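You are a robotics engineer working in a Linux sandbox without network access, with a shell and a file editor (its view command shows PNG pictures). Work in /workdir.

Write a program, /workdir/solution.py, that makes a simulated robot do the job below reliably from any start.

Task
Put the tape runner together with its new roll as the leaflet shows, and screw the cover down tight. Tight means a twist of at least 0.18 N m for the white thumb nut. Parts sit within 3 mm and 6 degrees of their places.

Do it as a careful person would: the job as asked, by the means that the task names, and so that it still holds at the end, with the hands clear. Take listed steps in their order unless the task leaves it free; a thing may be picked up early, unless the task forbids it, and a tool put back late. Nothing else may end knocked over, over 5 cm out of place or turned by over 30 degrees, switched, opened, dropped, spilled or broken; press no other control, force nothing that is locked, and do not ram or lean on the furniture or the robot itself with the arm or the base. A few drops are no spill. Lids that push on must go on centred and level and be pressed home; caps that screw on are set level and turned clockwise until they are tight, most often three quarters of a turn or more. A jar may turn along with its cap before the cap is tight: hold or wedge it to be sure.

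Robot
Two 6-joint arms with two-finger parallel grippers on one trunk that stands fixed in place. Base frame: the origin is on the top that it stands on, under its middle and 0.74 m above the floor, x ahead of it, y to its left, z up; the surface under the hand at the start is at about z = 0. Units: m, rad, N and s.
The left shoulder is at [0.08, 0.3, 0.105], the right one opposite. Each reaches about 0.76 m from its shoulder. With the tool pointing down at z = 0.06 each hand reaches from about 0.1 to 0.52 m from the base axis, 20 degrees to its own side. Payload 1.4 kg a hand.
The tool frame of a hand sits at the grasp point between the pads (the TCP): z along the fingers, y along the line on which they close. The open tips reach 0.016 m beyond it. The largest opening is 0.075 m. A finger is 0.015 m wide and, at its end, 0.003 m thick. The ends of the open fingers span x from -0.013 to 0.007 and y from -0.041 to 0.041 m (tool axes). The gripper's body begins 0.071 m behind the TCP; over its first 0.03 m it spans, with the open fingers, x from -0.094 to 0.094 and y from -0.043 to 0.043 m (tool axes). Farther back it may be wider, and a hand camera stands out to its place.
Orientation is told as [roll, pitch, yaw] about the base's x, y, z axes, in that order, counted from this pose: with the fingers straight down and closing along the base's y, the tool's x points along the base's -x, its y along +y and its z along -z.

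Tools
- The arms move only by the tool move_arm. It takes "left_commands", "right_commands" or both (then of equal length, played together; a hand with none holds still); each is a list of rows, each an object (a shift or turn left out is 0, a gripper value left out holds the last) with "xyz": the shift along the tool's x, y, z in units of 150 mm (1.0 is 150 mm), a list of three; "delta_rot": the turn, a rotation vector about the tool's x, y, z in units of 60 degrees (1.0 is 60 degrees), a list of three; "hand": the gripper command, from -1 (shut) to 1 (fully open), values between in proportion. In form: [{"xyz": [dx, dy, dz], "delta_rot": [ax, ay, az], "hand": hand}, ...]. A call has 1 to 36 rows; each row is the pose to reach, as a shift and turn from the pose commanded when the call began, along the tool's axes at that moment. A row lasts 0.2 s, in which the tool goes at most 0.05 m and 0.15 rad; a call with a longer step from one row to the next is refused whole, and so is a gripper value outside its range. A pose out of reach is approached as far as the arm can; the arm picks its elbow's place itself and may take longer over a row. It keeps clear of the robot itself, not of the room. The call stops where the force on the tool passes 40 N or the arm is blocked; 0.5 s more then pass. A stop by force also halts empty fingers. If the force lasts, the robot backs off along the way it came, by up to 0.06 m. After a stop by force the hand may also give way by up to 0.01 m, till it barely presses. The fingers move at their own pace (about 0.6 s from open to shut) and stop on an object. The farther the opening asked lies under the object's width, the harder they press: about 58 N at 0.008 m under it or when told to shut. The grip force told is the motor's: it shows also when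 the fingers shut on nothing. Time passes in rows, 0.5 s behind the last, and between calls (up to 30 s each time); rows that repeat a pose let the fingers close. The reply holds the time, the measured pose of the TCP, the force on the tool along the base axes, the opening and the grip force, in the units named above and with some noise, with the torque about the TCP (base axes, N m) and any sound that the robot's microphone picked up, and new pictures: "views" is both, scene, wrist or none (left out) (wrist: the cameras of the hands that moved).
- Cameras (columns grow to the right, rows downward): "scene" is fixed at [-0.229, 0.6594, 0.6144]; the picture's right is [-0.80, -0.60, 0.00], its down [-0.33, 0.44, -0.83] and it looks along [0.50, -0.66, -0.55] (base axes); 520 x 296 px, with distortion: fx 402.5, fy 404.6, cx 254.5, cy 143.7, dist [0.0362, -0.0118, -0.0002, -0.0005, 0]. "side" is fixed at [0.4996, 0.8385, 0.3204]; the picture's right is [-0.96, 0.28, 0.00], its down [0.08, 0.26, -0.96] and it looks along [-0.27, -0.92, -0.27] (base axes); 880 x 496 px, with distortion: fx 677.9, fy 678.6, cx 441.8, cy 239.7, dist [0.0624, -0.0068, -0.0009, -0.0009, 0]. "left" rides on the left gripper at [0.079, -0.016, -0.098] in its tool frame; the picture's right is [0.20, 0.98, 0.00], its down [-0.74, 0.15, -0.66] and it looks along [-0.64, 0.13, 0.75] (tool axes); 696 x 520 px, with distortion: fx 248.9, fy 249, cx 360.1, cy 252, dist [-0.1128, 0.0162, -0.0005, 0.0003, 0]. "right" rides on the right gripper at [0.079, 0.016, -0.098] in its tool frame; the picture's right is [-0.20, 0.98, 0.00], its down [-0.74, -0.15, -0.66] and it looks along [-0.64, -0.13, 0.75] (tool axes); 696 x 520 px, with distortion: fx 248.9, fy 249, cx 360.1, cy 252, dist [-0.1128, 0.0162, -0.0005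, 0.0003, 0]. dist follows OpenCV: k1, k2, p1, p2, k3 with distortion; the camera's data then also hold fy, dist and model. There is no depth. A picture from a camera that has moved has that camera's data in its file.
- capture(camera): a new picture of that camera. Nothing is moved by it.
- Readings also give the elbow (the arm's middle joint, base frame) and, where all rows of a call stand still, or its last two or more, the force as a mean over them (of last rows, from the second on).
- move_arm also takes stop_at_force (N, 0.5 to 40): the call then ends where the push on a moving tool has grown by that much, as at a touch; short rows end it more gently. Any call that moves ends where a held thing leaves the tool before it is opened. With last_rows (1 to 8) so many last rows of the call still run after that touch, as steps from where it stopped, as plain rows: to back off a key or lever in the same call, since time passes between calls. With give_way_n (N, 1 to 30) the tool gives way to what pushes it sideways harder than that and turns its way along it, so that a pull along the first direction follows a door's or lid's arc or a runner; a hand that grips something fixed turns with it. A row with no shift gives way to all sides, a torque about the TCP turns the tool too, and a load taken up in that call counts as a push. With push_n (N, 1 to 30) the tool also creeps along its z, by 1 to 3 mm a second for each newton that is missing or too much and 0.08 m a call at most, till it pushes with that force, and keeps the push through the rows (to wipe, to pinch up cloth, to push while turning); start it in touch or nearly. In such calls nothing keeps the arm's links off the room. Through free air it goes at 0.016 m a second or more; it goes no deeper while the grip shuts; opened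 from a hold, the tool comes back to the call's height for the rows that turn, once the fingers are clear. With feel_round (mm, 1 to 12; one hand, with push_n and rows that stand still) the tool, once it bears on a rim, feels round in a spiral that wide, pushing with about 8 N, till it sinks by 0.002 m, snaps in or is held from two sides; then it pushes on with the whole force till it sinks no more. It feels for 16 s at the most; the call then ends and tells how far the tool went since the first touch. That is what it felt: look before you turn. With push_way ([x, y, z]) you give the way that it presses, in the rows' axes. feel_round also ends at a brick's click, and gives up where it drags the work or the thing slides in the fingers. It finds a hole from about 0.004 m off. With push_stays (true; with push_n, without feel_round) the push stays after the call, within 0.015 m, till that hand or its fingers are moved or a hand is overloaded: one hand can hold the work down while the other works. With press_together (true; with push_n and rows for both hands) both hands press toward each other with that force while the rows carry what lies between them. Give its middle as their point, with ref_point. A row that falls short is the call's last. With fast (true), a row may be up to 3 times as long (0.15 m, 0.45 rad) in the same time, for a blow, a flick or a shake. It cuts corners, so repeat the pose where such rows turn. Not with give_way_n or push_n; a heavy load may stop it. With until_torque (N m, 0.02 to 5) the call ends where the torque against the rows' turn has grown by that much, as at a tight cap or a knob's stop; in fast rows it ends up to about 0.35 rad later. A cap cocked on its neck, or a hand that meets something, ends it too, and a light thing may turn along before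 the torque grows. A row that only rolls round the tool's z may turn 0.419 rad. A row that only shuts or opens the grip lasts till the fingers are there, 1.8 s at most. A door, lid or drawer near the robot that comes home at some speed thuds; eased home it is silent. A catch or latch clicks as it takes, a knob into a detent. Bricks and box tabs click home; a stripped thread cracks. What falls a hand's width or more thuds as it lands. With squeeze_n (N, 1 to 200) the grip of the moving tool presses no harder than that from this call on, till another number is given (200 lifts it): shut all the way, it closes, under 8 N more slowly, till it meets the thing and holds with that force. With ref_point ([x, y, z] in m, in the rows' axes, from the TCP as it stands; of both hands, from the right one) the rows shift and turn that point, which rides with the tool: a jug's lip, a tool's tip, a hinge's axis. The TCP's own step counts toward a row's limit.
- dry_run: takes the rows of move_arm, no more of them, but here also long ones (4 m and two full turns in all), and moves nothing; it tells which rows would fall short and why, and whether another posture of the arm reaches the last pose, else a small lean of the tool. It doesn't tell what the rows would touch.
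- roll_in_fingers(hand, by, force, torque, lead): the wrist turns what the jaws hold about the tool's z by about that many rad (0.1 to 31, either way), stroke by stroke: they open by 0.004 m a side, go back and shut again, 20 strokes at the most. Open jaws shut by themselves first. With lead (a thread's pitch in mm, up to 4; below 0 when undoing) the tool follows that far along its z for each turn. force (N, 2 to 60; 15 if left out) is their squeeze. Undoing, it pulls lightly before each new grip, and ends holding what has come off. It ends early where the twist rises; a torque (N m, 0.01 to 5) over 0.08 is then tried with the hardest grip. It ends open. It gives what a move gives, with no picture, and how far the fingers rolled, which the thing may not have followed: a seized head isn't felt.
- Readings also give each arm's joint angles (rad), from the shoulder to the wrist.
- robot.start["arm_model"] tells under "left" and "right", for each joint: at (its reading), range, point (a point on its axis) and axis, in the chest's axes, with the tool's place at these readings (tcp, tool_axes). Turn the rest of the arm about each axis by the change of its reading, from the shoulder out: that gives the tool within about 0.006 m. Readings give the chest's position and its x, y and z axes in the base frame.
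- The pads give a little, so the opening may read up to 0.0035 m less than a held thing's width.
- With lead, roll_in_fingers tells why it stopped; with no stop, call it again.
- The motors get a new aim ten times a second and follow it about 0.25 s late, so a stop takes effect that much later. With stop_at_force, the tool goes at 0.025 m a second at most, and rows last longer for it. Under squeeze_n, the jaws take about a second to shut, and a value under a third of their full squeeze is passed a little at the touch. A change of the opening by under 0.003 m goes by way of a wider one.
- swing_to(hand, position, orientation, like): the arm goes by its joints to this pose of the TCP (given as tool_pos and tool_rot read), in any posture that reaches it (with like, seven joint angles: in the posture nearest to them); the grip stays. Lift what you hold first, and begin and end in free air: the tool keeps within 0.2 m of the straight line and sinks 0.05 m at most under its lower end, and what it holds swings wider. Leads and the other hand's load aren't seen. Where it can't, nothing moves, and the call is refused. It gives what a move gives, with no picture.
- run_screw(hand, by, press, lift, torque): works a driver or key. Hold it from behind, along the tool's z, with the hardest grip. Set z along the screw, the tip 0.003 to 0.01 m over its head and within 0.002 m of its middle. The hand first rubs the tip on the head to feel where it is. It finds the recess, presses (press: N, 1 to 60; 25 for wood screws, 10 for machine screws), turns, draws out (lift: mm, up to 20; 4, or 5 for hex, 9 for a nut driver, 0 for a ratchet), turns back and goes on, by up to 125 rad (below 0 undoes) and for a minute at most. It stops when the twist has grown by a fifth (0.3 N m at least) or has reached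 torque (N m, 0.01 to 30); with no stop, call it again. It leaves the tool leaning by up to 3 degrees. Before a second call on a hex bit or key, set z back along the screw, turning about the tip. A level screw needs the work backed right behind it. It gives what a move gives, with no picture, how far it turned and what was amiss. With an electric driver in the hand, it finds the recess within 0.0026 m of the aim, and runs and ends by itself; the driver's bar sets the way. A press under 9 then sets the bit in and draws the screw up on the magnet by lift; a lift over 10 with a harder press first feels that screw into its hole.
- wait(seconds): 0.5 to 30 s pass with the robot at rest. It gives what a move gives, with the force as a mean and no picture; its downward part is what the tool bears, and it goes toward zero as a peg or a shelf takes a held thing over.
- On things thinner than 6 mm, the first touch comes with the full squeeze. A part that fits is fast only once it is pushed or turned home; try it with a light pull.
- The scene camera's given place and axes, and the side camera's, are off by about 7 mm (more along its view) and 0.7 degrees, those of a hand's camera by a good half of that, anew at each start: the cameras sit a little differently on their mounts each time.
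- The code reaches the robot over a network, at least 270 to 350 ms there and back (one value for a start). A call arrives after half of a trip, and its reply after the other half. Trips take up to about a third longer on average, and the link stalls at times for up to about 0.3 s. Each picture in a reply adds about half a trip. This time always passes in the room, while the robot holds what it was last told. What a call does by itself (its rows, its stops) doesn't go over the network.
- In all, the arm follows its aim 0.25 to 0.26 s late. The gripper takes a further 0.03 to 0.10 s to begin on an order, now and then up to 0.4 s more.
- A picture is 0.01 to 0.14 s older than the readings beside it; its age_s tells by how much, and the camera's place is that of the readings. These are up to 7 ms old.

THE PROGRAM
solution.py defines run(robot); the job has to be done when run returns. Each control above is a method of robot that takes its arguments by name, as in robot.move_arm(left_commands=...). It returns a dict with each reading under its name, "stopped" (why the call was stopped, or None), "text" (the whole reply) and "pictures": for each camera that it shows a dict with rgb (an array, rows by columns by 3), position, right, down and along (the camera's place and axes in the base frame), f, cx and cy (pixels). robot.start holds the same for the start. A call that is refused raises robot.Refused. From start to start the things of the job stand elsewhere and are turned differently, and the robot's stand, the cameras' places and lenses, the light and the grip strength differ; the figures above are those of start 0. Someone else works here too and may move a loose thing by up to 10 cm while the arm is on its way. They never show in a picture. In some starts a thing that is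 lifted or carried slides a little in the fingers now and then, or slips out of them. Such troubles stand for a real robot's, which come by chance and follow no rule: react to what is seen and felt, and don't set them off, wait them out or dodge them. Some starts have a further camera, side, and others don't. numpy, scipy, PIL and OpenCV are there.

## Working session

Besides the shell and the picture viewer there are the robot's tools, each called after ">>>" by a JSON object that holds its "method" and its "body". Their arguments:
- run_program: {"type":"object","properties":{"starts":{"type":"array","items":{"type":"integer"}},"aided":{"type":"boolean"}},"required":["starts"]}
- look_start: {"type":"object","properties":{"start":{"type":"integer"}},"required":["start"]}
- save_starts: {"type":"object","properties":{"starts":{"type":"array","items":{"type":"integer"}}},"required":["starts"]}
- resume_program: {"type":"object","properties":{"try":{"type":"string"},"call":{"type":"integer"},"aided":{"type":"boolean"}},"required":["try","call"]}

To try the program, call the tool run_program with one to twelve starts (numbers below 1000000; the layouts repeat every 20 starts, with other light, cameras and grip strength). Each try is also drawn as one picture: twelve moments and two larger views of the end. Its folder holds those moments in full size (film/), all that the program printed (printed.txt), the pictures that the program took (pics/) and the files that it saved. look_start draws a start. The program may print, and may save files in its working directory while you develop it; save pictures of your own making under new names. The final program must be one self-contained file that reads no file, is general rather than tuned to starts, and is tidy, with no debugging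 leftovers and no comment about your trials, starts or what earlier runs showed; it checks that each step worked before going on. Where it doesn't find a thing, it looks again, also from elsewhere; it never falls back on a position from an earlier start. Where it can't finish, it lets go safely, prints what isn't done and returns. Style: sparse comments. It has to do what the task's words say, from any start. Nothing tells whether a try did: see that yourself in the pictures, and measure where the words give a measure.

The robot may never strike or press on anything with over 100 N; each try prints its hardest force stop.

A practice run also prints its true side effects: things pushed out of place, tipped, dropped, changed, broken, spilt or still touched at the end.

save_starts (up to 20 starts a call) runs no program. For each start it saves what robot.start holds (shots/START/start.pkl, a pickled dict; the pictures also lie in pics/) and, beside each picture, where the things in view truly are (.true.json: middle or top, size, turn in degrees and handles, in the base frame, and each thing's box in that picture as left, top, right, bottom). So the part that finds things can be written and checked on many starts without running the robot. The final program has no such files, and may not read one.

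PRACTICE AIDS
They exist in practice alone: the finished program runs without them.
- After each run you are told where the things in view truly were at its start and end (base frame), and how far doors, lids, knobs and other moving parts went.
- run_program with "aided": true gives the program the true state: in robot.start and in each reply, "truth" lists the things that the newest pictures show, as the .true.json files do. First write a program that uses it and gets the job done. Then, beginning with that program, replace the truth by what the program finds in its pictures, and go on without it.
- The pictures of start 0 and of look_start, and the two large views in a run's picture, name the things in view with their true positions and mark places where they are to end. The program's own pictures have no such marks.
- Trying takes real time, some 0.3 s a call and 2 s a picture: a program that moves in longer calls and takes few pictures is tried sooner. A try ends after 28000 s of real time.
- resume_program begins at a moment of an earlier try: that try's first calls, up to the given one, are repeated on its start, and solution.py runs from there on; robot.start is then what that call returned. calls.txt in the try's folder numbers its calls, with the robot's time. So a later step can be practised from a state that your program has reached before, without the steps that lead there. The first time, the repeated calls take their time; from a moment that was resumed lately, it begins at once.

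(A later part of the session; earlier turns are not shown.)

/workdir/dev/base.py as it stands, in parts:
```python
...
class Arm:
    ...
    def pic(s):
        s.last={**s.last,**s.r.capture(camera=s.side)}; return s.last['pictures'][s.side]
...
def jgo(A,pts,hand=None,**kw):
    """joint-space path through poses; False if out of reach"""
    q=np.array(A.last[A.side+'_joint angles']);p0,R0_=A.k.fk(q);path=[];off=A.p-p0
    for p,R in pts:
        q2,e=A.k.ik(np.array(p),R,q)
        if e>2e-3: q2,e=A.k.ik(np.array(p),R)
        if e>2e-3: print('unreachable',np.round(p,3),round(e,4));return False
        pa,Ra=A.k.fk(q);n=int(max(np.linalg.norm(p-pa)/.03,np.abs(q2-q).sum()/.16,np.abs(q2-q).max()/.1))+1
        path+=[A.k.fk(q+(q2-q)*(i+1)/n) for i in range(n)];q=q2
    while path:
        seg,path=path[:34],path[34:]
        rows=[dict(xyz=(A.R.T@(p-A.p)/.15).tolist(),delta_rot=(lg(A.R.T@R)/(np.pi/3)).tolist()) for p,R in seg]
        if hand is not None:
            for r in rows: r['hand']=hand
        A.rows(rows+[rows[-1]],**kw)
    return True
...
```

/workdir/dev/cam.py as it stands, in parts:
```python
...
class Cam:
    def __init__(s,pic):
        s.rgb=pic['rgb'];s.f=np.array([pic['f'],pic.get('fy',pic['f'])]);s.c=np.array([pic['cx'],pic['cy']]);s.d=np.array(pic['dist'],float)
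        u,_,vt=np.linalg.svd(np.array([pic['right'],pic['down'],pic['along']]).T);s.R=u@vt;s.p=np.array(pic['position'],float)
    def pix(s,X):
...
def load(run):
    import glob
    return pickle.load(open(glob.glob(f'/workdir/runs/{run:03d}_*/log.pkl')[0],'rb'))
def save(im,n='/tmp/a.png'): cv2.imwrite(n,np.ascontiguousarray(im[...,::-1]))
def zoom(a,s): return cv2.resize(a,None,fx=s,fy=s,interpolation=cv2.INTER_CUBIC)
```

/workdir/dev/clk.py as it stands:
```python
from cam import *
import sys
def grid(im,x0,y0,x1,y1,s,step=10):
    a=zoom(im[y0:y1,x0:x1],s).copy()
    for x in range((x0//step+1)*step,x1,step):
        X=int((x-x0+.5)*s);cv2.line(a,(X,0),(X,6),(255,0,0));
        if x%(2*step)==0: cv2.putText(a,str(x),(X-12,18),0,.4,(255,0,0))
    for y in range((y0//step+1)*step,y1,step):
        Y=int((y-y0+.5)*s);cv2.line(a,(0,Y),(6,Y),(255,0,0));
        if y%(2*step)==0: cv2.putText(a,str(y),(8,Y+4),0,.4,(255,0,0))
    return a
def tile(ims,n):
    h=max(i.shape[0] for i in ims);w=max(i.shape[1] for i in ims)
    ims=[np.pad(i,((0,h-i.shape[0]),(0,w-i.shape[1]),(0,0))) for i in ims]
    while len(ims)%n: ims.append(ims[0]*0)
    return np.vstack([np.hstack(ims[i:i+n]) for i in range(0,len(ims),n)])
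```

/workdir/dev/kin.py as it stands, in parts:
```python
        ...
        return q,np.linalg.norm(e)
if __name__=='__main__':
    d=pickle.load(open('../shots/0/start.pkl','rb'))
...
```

View /tmp/a.png

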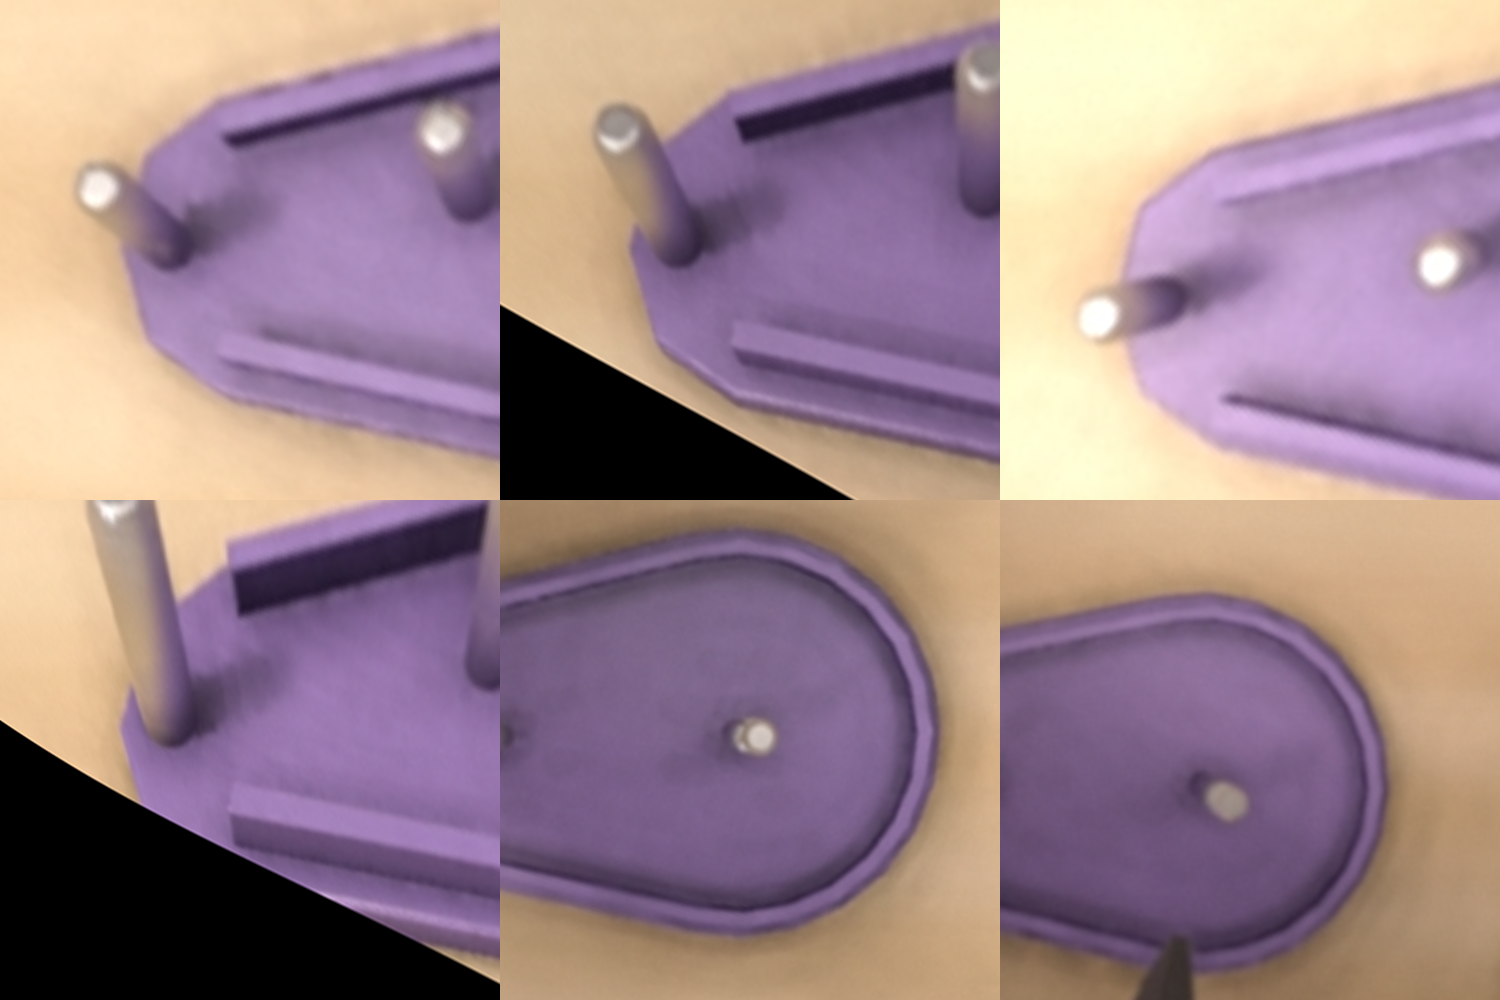

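```bash
cd /workdir/dev; python3 -c "
from clk import *
ims=[]
for s in range(20):
    d=pickle.load(open(f'../shots/{s}/start.pkl','rb'))
    for c in ('left','right'):
        im=d['pictures'][c]['rgb'];g=im[470:515,(300 if c=='left' else 350):(380 if c=='left' else 430)].reshape(-1,3).mean(0)
        print(s,c,g.round(0),np.log(g[[0,2]]/g[1]).round(2),end=' | ' if c=='left' else '\n')
        if s in (1,2,4,5,7,10,12,14,16,19): ims.append(cv2.resize(im[::-1,::-1],(435,325),interpolation=cv2.INTER_AREA))
save(tile(ims,4))
"
```

```text
0 left [63. 58. 56.] [ 0.08 -0.03] | 0 right [59. 53. 51.] [ 0.11 -0.05]
1 left [44. 40. 41.] [0.1  0.03] | 1 right [56. 51. 52.] [0.08 0.01]
2 left [50. 44. 41.] [ 0.13 -0.07] | 2 right [58. 50. 45.] [ 0.15 -0.11]
3 left [55. 50. 50.] [ 0.09 -0.  ] | 3 right [45. 42. 42.] [0.07 0.01]
4 left [50. 44. 43.] [ 0.13 -0.02] | 4 right [63. 51. 47.] [ 0.21 -0.08]
5 left [49. 47. 52.] [0.04 0.1 ] | 5 right [48. 46. 50.] [0.06 0.09]
6 left [58. 51. 51.] [ 0.11 -0.01] | 6 right [59. 51. 50.] [ 0.14 -0.03]
7 left [49. 47. 50.] [0.03 0.05] | 7 right [42. 41. 44.] [0.04 0.08]
8 left [48. 44. 45.] [0.07 0.01] | 8 right [52. 51. 52.] [0.03 0.02]
9 left [58. 52. 51.] [ 0.11 -0.03] | 9 right [52. 47. 45.] [ 0.11 -0.04]
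10 left [43. 41. 41.] [0.07 0.02] | 10 right [53. 48. 47.] [ 0.1  -0.03]
11 left [52. 47. 48.] [0.09 0.01] | 11 right [52. 49. 51.] [0.06 0.03]
12 left [72. 64. 64.] [ 0.12 -0.01] | 12 right [64. 56. 56.] [ 0.12 -0.  ]
13 left [50. 44. 43.] [ 0.13 -0.02] | 13 right [51. 43. 41.] [ 0.18 -0.04]
14 left [56. 51. 50.] [ 0.1  -0.02] | 14 right [70. 63. 58.] [ 0.12 -0.08]
15 left [60. 56. 58.] [0.07 0.03] | 15 right [55. 47. 46.] [ 0.14 -0.02]
16 left [57. 52. 50.] [ 0.09 -0.04] | 16 right [54. 50. 48.] [ 0.07 -0.04]
17 left [50. 47. 48.] [0.05 0.01] | 17 right [53. 48. 48.] [0.1  0.01]
18 left [35. 31. 29.] [ 0.13 -0.06] | 18 right [55. 49. 45.] [ 0.12 -0.07]
19 left [46. 44. 47.] [0.04 0.05] | 19 right [57. 52. 53.] [0.09 0.02]
```

View /tmp/a.png

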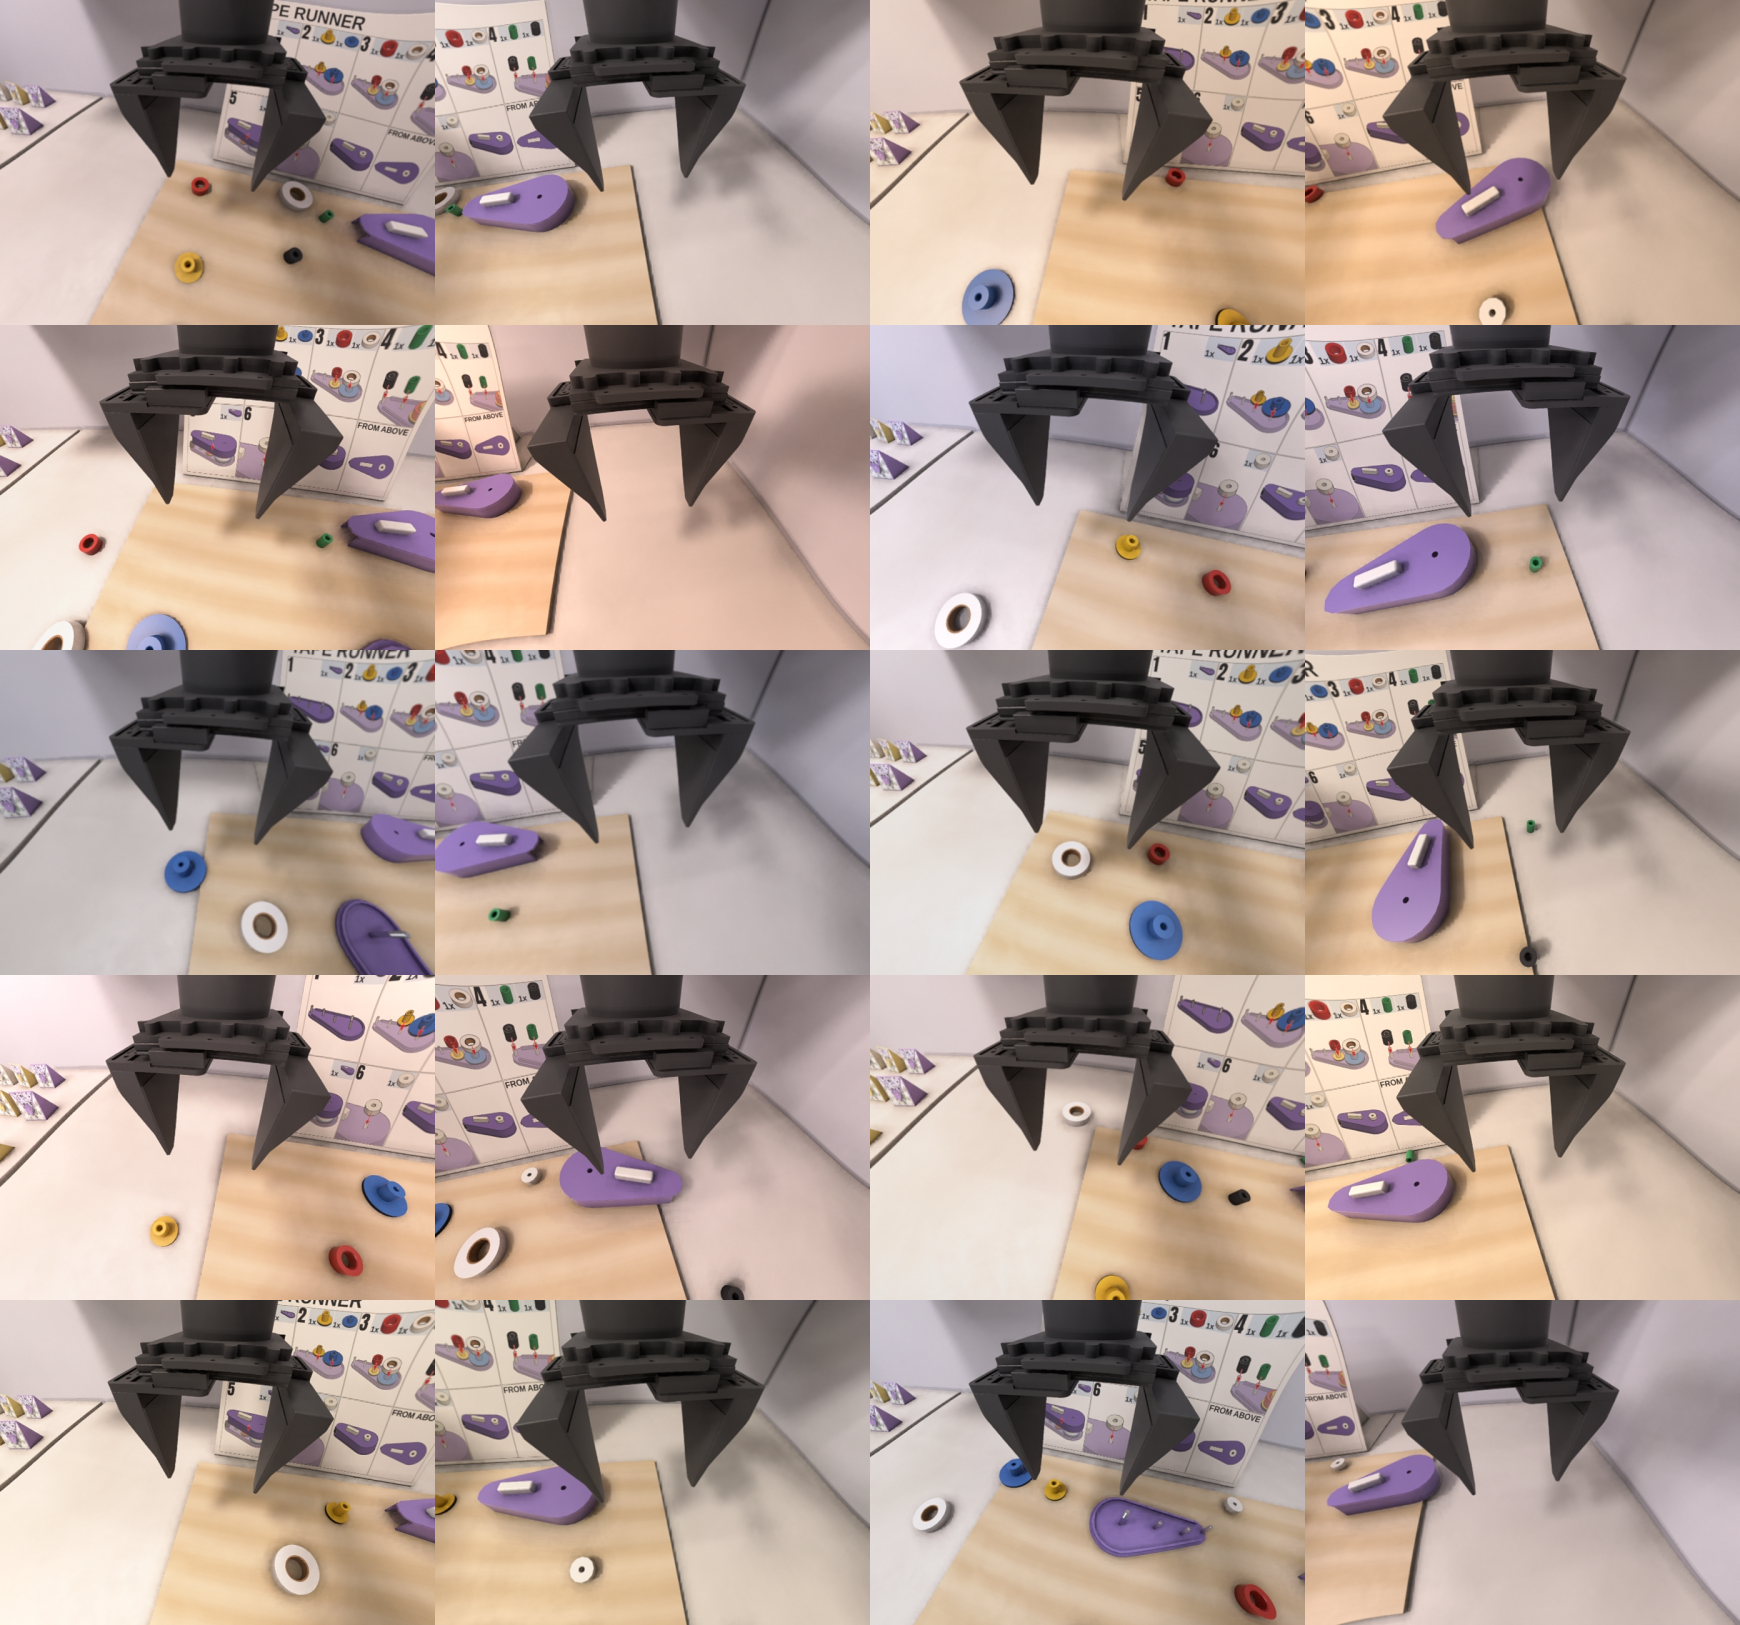

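```bash
cd /workdir/dev
cat > vis.py <<'E'
import numpy as np,cv2
from scipy.spatial import ConvexHull
from scipy.spatial.transform import Rotation as Rot
def rv(v): return cv2.Rodrigues(np.asarray(v,float))[0]
def lg(R): return Rot.from_matrix(R).as_rotvec()
def frame(R=np.eye(3),p=(0,0,0)):
    T=np.eye(4);T[:3,:3]=R;T[:3,3]=p;return T
def inv(T): return frame(T[:3,:3].T,-T[:3,:3].T@T[:3,3])
def app(T,X): return np.asarray(X)@T[:3,:3].T+T[:3,3]
def tw(x): return frame(rv(x[3:6]),x[:3])
def untw(T): return np.r_[T[:3,3],lg(T[:3,:3])]
def prism(poly,z0,z1):
    poly=np.asarray(poly,float);return np.vstack([np.c_[poly,np.full(len(poly),z)] for z in (z0,z1)])
def lathe(prof,c=(0,0),n=48):
    a=np.arange(n)*2*np.pi/n
    return np.vstack([np.c_[c[0]+r*np.cos(a),c[1]+r*np.sin(a),np.full(n,z)] for r,z in prof])
def planes(V): return np.unique(ConvexHull(V).equations.round(7),axis=0)
def crossed(P,eye,X,eps=1e-4):
    """rays eye->X against a convex solid: (in front of X, anywhere)"""
    a=P[:,:3]@eye+P[:,3]+eps;b=(X-eye)@P[:,:3].T
    with np.errstate(divide='ignore',invalid='ignore'): t=-a/b
    t0=np.where(b<0,t,-np.inf).max(1);t1=np.where(b>0,t,np.inf).min(1)
    hit=(t0<t1)&(t1>0)
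    return hit&(t0<1),hit
def outline(Vc,f=249.,step=2.):
    xy=Vc[:,:2]/np.maximum(Vc[:,2:],.005)*f
    h=cv2.convexHull(xy.astype(np.float32),returnPoints=False)[:,0];g=np.roll(h,-1)
    e=xy[g]-xy[h];L=np.linalg.norm(e,axis=1)+1e-9;c=np.r_[0,np.cumsum(L)]
    n=int(np.clip(c[-1]/step,16,500));s=(np.arange(n)+.5)*c[-1]/n;k=np.searchsorted(c,s)-1
    return h[k],g[k],(s-c[k])/L[k]
class View:
    def __init__(s,pic):
        s.rgb=pic['rgb'];s.f=np.array([pic['f'],pic.get('fy',pic['f'])]);s.c=np.array([pic['cx'],pic['cy']]);s.d=np.array(pic['dist'],float)
        u,_,vt=np.linalg.svd(np.array([pic['right'],pic['down'],pic['along']]).T);s.T=frame(u@vt,pic['position'])
        g=s.rgb[475:515,335:385].reshape(-1,3).mean(0)
        s.im=(s.rgb*(g.mean()/g)).astype(np.float32)
    def pix(s,X):
        z=np.maximum(X[...,2],.005);x=X[...,0]/z;y=X[...,1]/z;r=x*x+y*y;k1,k2,p1,p2,_=s.d;g=1+k1*r+k2*r*r
        return np.stack([x*g+2*p1*x*y+p2*(r+2*x*x),y*g+p1*(r+2*y*y)+2*p2*x*y],-1)*s.f+s.c
    def ray(s,uv):
        uv=np.asarray(uv,float);x=np.concatenate([(uv-s.c)/s.f,np.ones(uv.shape[:-1]+(1,))],-1)
        for i in range(15): x[...,:2]+=(uv-s.pix(x))/s.f
        return x
    def at(s,uv,im=None):
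        uv=uv.astype(np.float32)
        return cv2.remap(s.im if im is None else im,uv[...,0],uv[...,1],cv2.INTER_LINEAR,borderMode=cv2.BORDER_REPLICATE)
    def inside(s,uv,m=4): return (uv>m).all(-1)&(uv<np.array(s.rgb.shape[1::-1])-1-m).all(-1)
    def edges(s,uv,n,reach,rule):
        t=np.arange(-reach-2,reach+2.01,.5);tan=n[:,::-1]*[1,-1]
        P=uv[:,None]+t[None,:,None]*n[:,None]
        I=sum(s.at(P+k*tan[:,None]) for k in (-1,0,1))/3
        G=np.linalg.norm(I[:,2:]-I[:,:-2],axis=2)
        g0,g1,g2=G[:,2:-4],G[:,3:-3],G[:,4:-2];t=t[4:-4]
        ok=rule(I[:,:-8],I[:,8:])
        sc=((g1>=g0)&(g1>g2))*ok*g1/(g1+40)*np.exp(-.5*(t/reach)**2)
        k=sc.argmax(1);r=np.arange(len(k));a,b,c=g0[r,k],g1[r,k],g2[r,k]
        return t[k]+.25*(a-c)/np.minimum(a-2*b+c,-1e-6)*(sc[r,k]>0),np.where(sc[r,k]>0,b/(b+20),0)
def chroma(I):
    L=np.log(I+8);return L[...,0]-L[...,1],L[...,2]-L[...,1]
def purple(I):
    a,b=chroma(I);return np.clip((np.minimum(b,a*4)-.08)/.2,0,1)
def r_purple(i,o): return np.clip(purple(i)-purple(o)-.3,0,.3)/.3*(o.max(-1)>85)
def r_pin(i,o): return (purple(i)<.6)*(np.abs(i-o).max(-1)>20)*(o.max(-1)>60)*(i.max(-1)>70)
E
cat > fitcase.py <<'E'
from vis import *
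from cam import load,save,zoom
from clk import tile
from scipy.optimize import least_squares
import pickle
l=load(4);idx=list(range(11))+list(range(28,33))
G=dict(t=4,R=44,n1x=128,n1y=11,n2x=119,n2y=17.5,rimz=9,ins=3.5,rimx=119,p2=53,p3=92,p3y=-5,p4=127,ph=24,pr=3,ch=1,posth=49)
def geo(g):
    a=np.radians(np.arange(90,271,15))
    def poly(R): return np.c_[R*np.cos(a),R*np.sin(a)]
    P=np.vstack([poly(g['R']),[[g['n2x'],-g['n2y']],[g['n1x'],-g['n1y']],[131,0],[g['n1x'],g['n1y']],[g['n2x'],g['n2y']]]])
    y=g['n2y']-g['ins']*1.02
    Q=np.vstack([poly(g['R']-g['ins']),[[g['rimx'],-y],[g['rimx'],y]]])
    S=[prism(P,0,g['t']),prism(Q,g['t'],g['rimz'])]
    for c,h in (((0,0),g['posth']),((g['p2'],0),g['ph']),((g['p3'],g['p3y']),g['ph']),((g['p4'],0),g['ph'])):
        S.append(lathe([(g['pr'],g['t']),(g['pr'],h-g['ch']),(g['pr']-g['ch'],h)],c,24))
    return [s/1000 for s in S]
def sample(v,T,S,PL,reach,pins):
    eye=inv(T)[:3,3];out=[]
    for k,V in enumerate(S):
        if k>1 and not pins: break
        i,j,w=outline(app(T,V));X=V[i]*(1-w[:,None])+V[j]*w[:,None]
        ok=app(T,X)[:,2]>.02
        for m,P in enumerate(PL):
            if m==k: continue
            front,anyh=crossed(P,eye,X,1e-4 if m<2 else -4e-4)
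            ok&=~(anyh if k<2 or m>1 else front)
        if k>1: ok&=X[:,2]>.012
        uv=v.pix(app(T,X));d=v.pix(app(T,X+(V[j]-V[i])*.01))-uv;n=d[:,::-1]*[1,-1]/np.linalg.norm(d,axis=1)[:,None]
        ok&=v.inside(uv)
        if not ok.any(): continue
        i,j,w,uv,n=i[ok],j[ok],w[ok],uv[ok],n[ok]
        t,q=v.edges(uv,n,reach if k<2 else min(reach,2),r_purple if k<2 else r_pin)
        out.append((k,i,j,w,uv+t[:,None]*n,n,q))
    return out
def res(v,T,S,M):
    return np.concatenate([(((v.pix(app(T,S[k][i]*(1-w[:,None])+S[k][j]*w[:,None]))-uv)*n).sum(1)*q) for k,i,j,w,uv,n,q in M])
def track(v,T,S,PL,sched):
    for reach,pins in sched:
        M=sample(v,T,S,PL,reach,pins);c=frame(p=[.04,0,0])
        x=least_squares(lambda x:np.r_[res(v,T@c@tw(x)@inv(c),S,M),x/np.r_[[.02]*3,[.05]*3]*reach*.5],np.zeros(6),loss='cauchy',f_scale=reach*.2,x_scale=[.001]*3+[.01]*3).x
        T=T@c@tw(x)@inv(c)
    return T
def draw(v,T,S,M,s=3):
    im=zoom(v.rgb,s).copy()
    for k,i,j,w,uv,n,q in M:
        p=v.pix(app(T,S[k][i]*(1-w[:,None])+S[k][j]*w[:,None]))
        for a,b,c in zip(p,uv,q):
            cv2.circle(im,tuple(((a+.5)*s).astype(int)),1,(0,255,0) if c>0 and np.linalg.norm(a-b)<.6 else (255,0,0),-1)
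    p=np.vstack([m[4] for m in M]);lo=np.maximum(p.min(0)-10,0).astype(int)*s;hi=(p.max(0)+10).astype(int)*s
    im=im[lo[1]:hi[1],lo[0]:hi[0]][::-1,::-1];f=min(440/im.shape[1],400/im.shape[0]);return cv2.resize(im,None,fx=f,fy=f,interpolation=cv2.INTER_AREA)
W=frame(rv([0,0,np.pi/2]),[.28,.048-.0435,.008])
if __name__=='__main__':
    V=[View(l[i]['pictures'][l[i]['side']]) for i in idx];S=geo(G);PL=[planes(s) for s in S]
    T=[track(v,inv(v.T)@W,S,PL,[(40,0),(30,0),(20,0),(12,0),(8,0),(4,0),(3,0),(2,0)]) for v in V]
    keys=[k for k in G if k!='R']
    for it in range(5):
        Ms=[sample(v,t,S,PL,2,1) for v,t in zip(V,T)];g0=np.array([G[k] for k in keys],float)
        def f(x):
            S=geo({**G,**dict(zip(keys,g0+x[:len(keys)]))})
            return np.concatenate([res(v,t@tw(x[len(keys)+6*n:][:6]/1000),S,M) for n,(v,t,M) in enumerate(zip(V,T,Ms))]+[x[:len(keys)]*.3])
        r=least_squares(f,np.zeros(len(keys)+6*len(V)),loss='cauchy',f_scale=.3,diff_step=None,max_nfev=12);x=r.x
        G.update(zip(keys,g0+x[:len(keys)]));T=[t@tw(x[len(keys)+6*n:][:6]/1000) for n,t in enumerate(T)];S=geo(G);PL=[planes(s) for s in S]
        print({k:round(float(v),2) for k,v in G.items()},np.median(np.abs(r.fun[r.fun!=0])))
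    pickle.dump((G,T),open('case.pkl','wb'))
    for i,v,t in zip(idx,V,T):
        true=W@inv(t);print(i,l[i]['side'],((true[:3,3]-v.T[:3,3])*1000).round(1),np.degrees(lg(true[:3,:3]@v.T[:3,:3].T)).round(2),l[i][l[i]['side']+'_joint angles'])
    save(tile([draw(v,t,S,sample(v,t,S,PL,2,1)) for v,t in zip(V,T)],4))
E
time python3 fitcase.py
```

```text
{'t': 3.87, 'R': 44.0, 'n1x': 127.83, 'n1y': 11.1, 'n2x': 118.56, 'n2y': 17.78, 'rimz': 9.03, 'ins': 3.33, 'rimx': 118.17, 'p2': 51.62, 'p3': 91.01, 'p3y': -5.02, 'p4': 126.5, 'ph': 24.32, 'pr': 2.95, 'ch': 1.11, 'posth': 48.95} 0.10457561338556703
{'t': 3.86, 'R': 44.0, 'n1x': 127.84, 'n1y': 11.13, 'n2x': 118.43, 'n2y': 17.83, 'rimz': 9.05, 'ins': 3.26, 'rimx': 117.95, 'p2': 51.36, 'p3': 90.88, 'p3y': -5.04, 'p4': 126.27, 'ph': 24.61, 'pr': 2.94, 'ch': 1.48, 'posth': 49.03} 0.10458673231540268
{'t': 3.9, 'R': 44.0, 'n1x': 127.88, 'n1y': 11.08, 'n2x': 118.41, 'n2y': 17.84, 'rimz': 9.04, 'ins': 3.22, 'rimx': 117.95, 'p2': 50.83, 'p3': 90.29, 'p3y': -5.11, 'p4': 125.87, 'ph': 24.68, 'pr': 2.94, 'ch': 1.32, 'posth': 48.9} 0.10759241336171423
{'t': 3.99, 'R': 44.0, 'n1x': 127.89, 'n1y': 11.1, 'n2x': 118.37, 'n2y': 17.84, 'rimz': 9.15, 'ins': 3.23, 'rimx': 117.96, 'p2': 50.53, 'p3': 90.16, 'p3y': -5.07, 'p4': 125.39, 'ph': 24.86, 'pr': 2.97, 'ch': 1.36, 'posth': 49.0} 0.10273884266859332
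{'t': 3.95, 'R': 44.0, 'n1x': 127.78, 'n1y': 11.1, 'n2x': 118.34, 'n2y': 17.83, 'rimz': 9.09, 'ins': 3.19, 'rimx': 117.96, 'p2': 50.33, 'p3': 90.01, 'p3y': -5.05, 'p4': 125.19, 'ph': 24.88, 'pr': 2.97, 'ch': 1.35, 'posth': 48.91} 0.1038397986818518
0 left [ 5.5 -2.5 -2.9] [ 2.66  1.81 -0.09] [0.843, 0.529, 0.0, 1.318, 1.292, 1.567, 0.054]
1 left [ 6.  -0.8 -1.8] [2.94 2.24 0.39] [0.852, 0.209, 0.0, 1.77, 0.82, 1.593, 0.061]
2 left [ 4.   2.1 -5.1] [2.31 1.11 0.23] [0.866, -0.096, 0.0, 2.192, 0.347, 1.627, 0.065]
3 left [ 3.2  4.5 -6.1] [ 1.78  1.65 -0.3 ] [0.869, 0.134, 0.0, 1.866, 0.778, 1.965, 0.791]
4 left [-1.   1.1 -7.9] [ 1.3   0.78 -0.1 ] [0.705, 0.248, 0.0, 1.696, 1.189, 1.747, 1.487]
5 left [-3.1 -6.1 -6.2] [ 1.79  0.23 -0.78] [0.49, 0.204, 0.0, 1.874, 1.068, 1.223, 1.539]
6 left [ -1.4 -11.5   5.5] [ 5.59 -1.06  0.16] [0.794, 0.072, 0.0, 1.937, 0.744, 1.211, -0.693]
7 left [  7.6 -10.7  -4.3] [ 4.23  1.51 -1.38] [0.92, 0.241, 0.0, 1.695, 1.189, 1.218, -1.518]
8 left [  3.4 -11.2  -4.9] [ 4.47 -0.51 -0.68] [1.194, 0.365, 0.0, 1.667, 1.218, 1.897, -1.244]
9 left [ 2.   0.1 -7.1] [ 0.27  0.09 -0.44] [0.485, -0.209, 0.0, 2.405, 0.26, 0.712, -0.768]
10 left [ 5.1  5.7 -9.2] [ 1.89 -0.06 -0.45] [0.979, -0.251, 0.0, 2.512, -0.108, 1.951, 0.248]
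28 right [  7.6 -11.1   3.5] [-1.73 -0.23  2.3 ] [0.988, 0.73, 0.0, 0.995, 1.255, 1.607, 0.194]
29 right [  6.8 -10.7   2.3] [-1.69 -0.81  1.34] [0.967, 0.335, 0.0, 1.62, 0.742, 1.29, -0.531]
30 right [ 9.4 -5.7  3.2] [-1.53 -0.1   1.12] [1.061, 0.55, 0.0, 1.267, 1.258, 1.23, -1.372]
31 right [ 1.6 -2.5  5.8] [-1.21 -1.59  1.36] [1.292, 0.641, 0.0, 1.237, 1.342, 1.901, -1.323]
32 right [ -0.6 -12.   -0.6] [-3.57 -0.44  1.3 ] [1.175, 0.316, 0.0, 1.744, 0.649, 2.36, 0.99]
real	1m3.524s
user	1m10.656s
sys	0m0.640s
```

View /tmp/a.png

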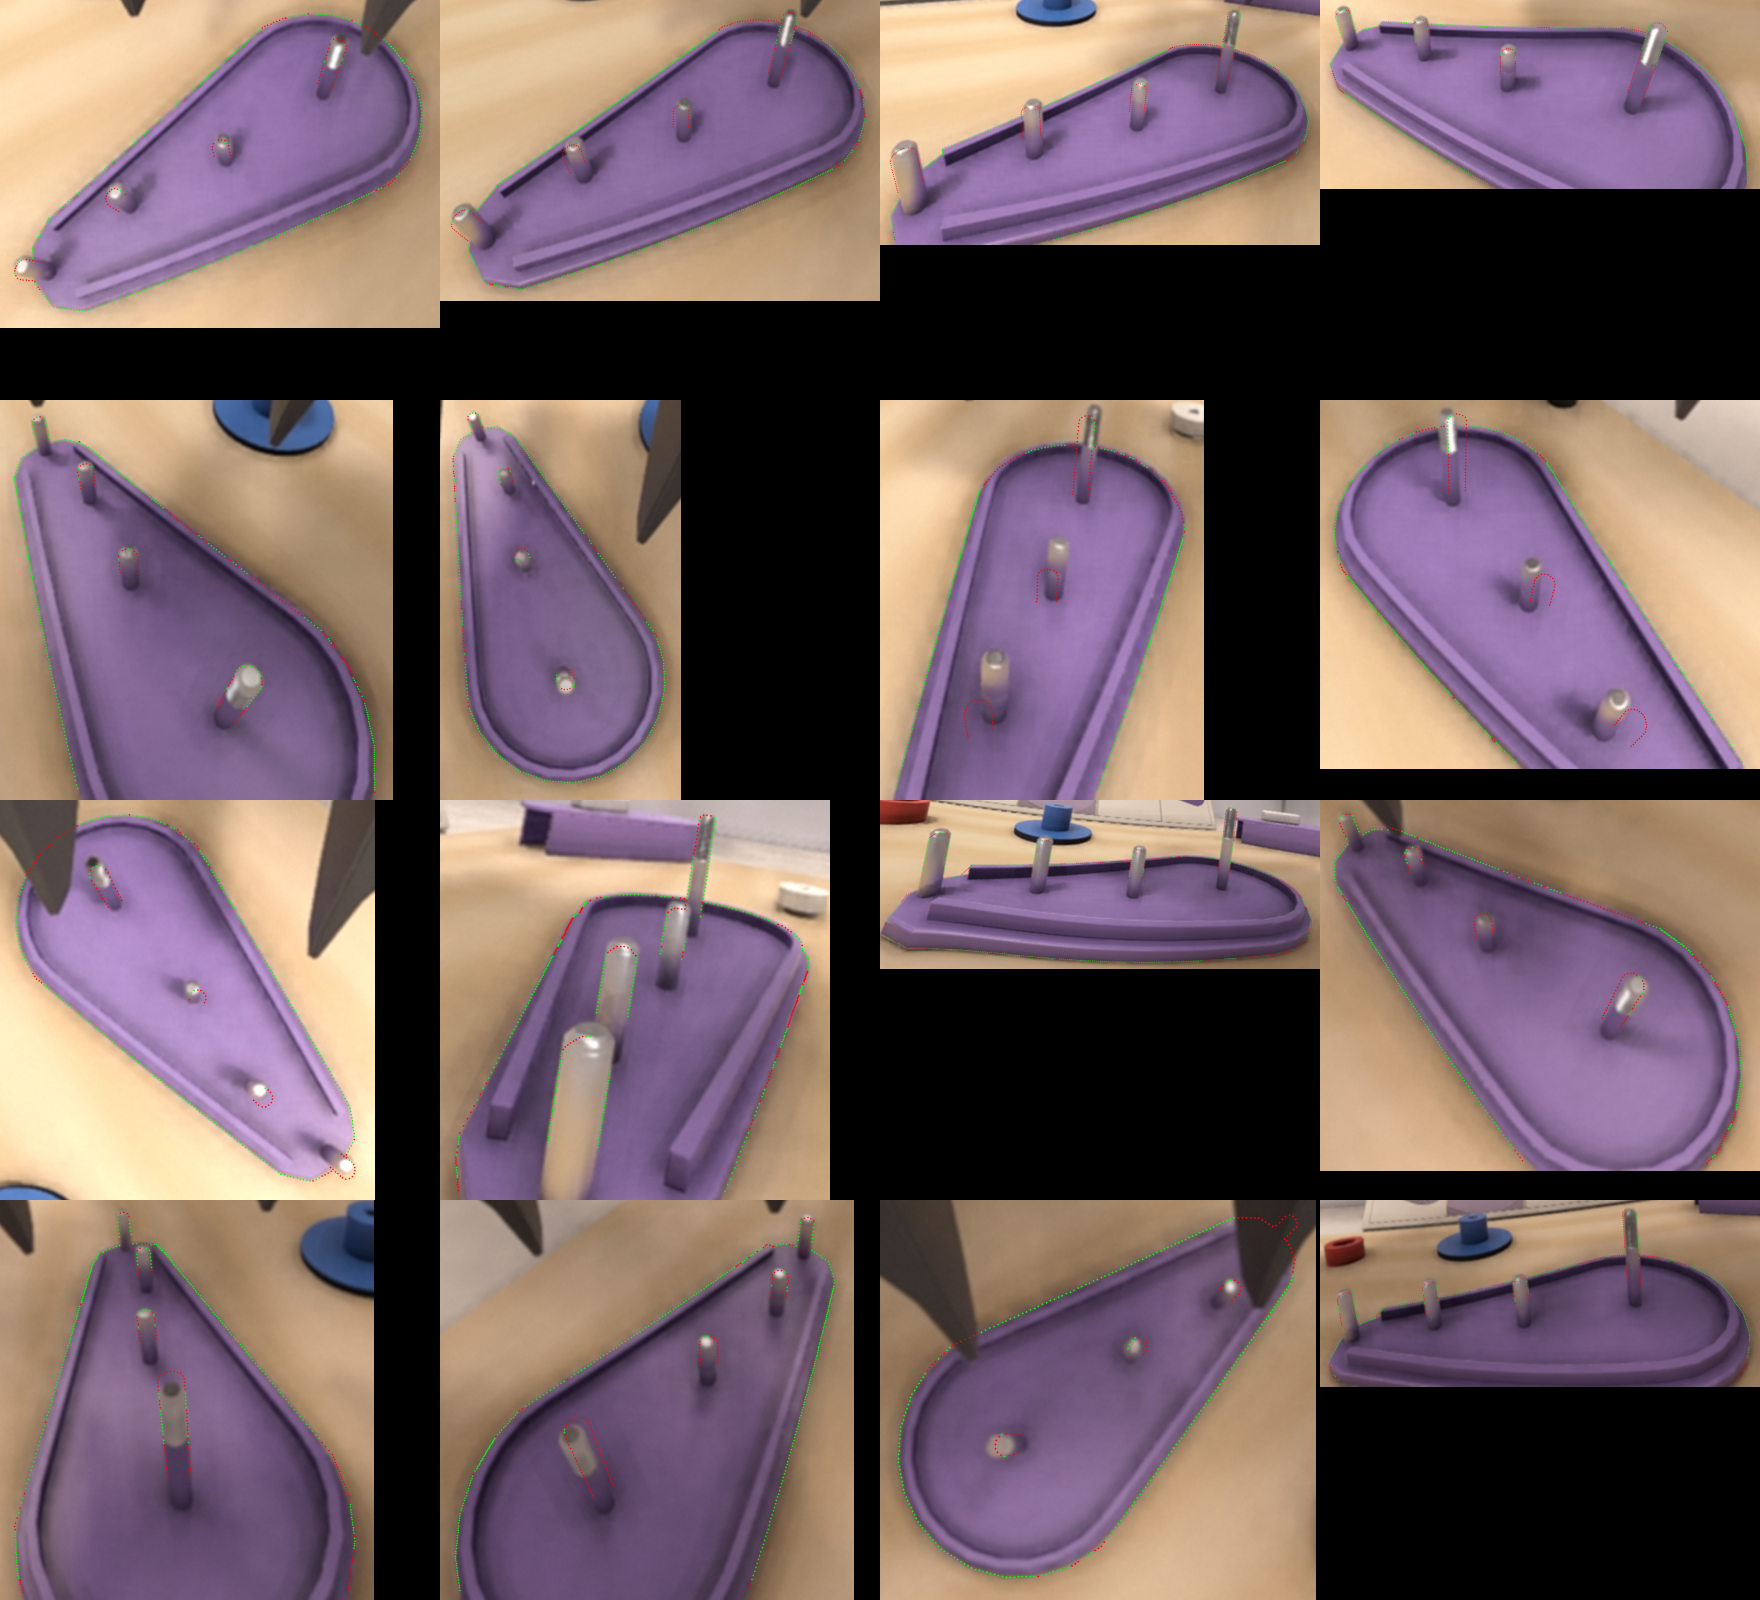

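```bash
cd /workdir/dev; export OMP_NUM_THREADS=1; python3 - <<'E'
from fitcase import *
import fitcase
G,T=pickle.load(open('case.pkl','rb'))
G.update(t=4,p2=50,p3=90,p3y=-5,p4=125,ph=26,pr=3,ch=1.2,posth=49,rimz=9)
S=geo(G);PL=[planes(s) for s in S]
V=[View(l[i]['pictures'][l[i]['side']]) for i in idx]
ims=[]
def ortho(v,T,c,z,w,h,res):
    X,Y=np.meshgrid(np.arange(-w/2,w/2,res),np.arange(-h/2,h/2,res))
    uv=v.pix(app(T,np.stack([c[0]+X,c[1]-Y,0*X+z],-1))).astype(np.float32)
    im=cv2.remap(v.rgb,uv[...,0],uv[...,1],cv2.INTER_CUBIC)
    return im
def polar(v,T,z):
    A,Rr=np.meshgrid(np.radians(np.arange(60,300,.14)),np.arange(.047,.036,-.00008))
    uv=v.pix(app(T,np.stack([Rr*np.cos(A),Rr*np.sin(A),0*A+z],-1))).astype(np.float32)
    im=cv2.remap(v.rgb,uv[...,0],uv[...,1],cv2.INTER_CUBIC)
    for a in range(60,300,10): cv2.putText(im,'|%d'%a,(int((a-60)/.14)-2,10),0,.4,(255,0,0))
    for r in range(37,47): cv2.putText(im,'-%d'%r,(0,int((47-r)/.08)+3),0,.35,(0,0,255))
    return im
for n in (5,11,14,4,13):
    t=track(V[n],T[n],S,PL,[(3,1),(2,1),(2,1)])
    ims+=[polar(V[n],t,.009)]+([polar(V[n],t,.0)] if n in(11,14) else [])
save(np.vstack(ims))
E
```

```text
(no output)
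```

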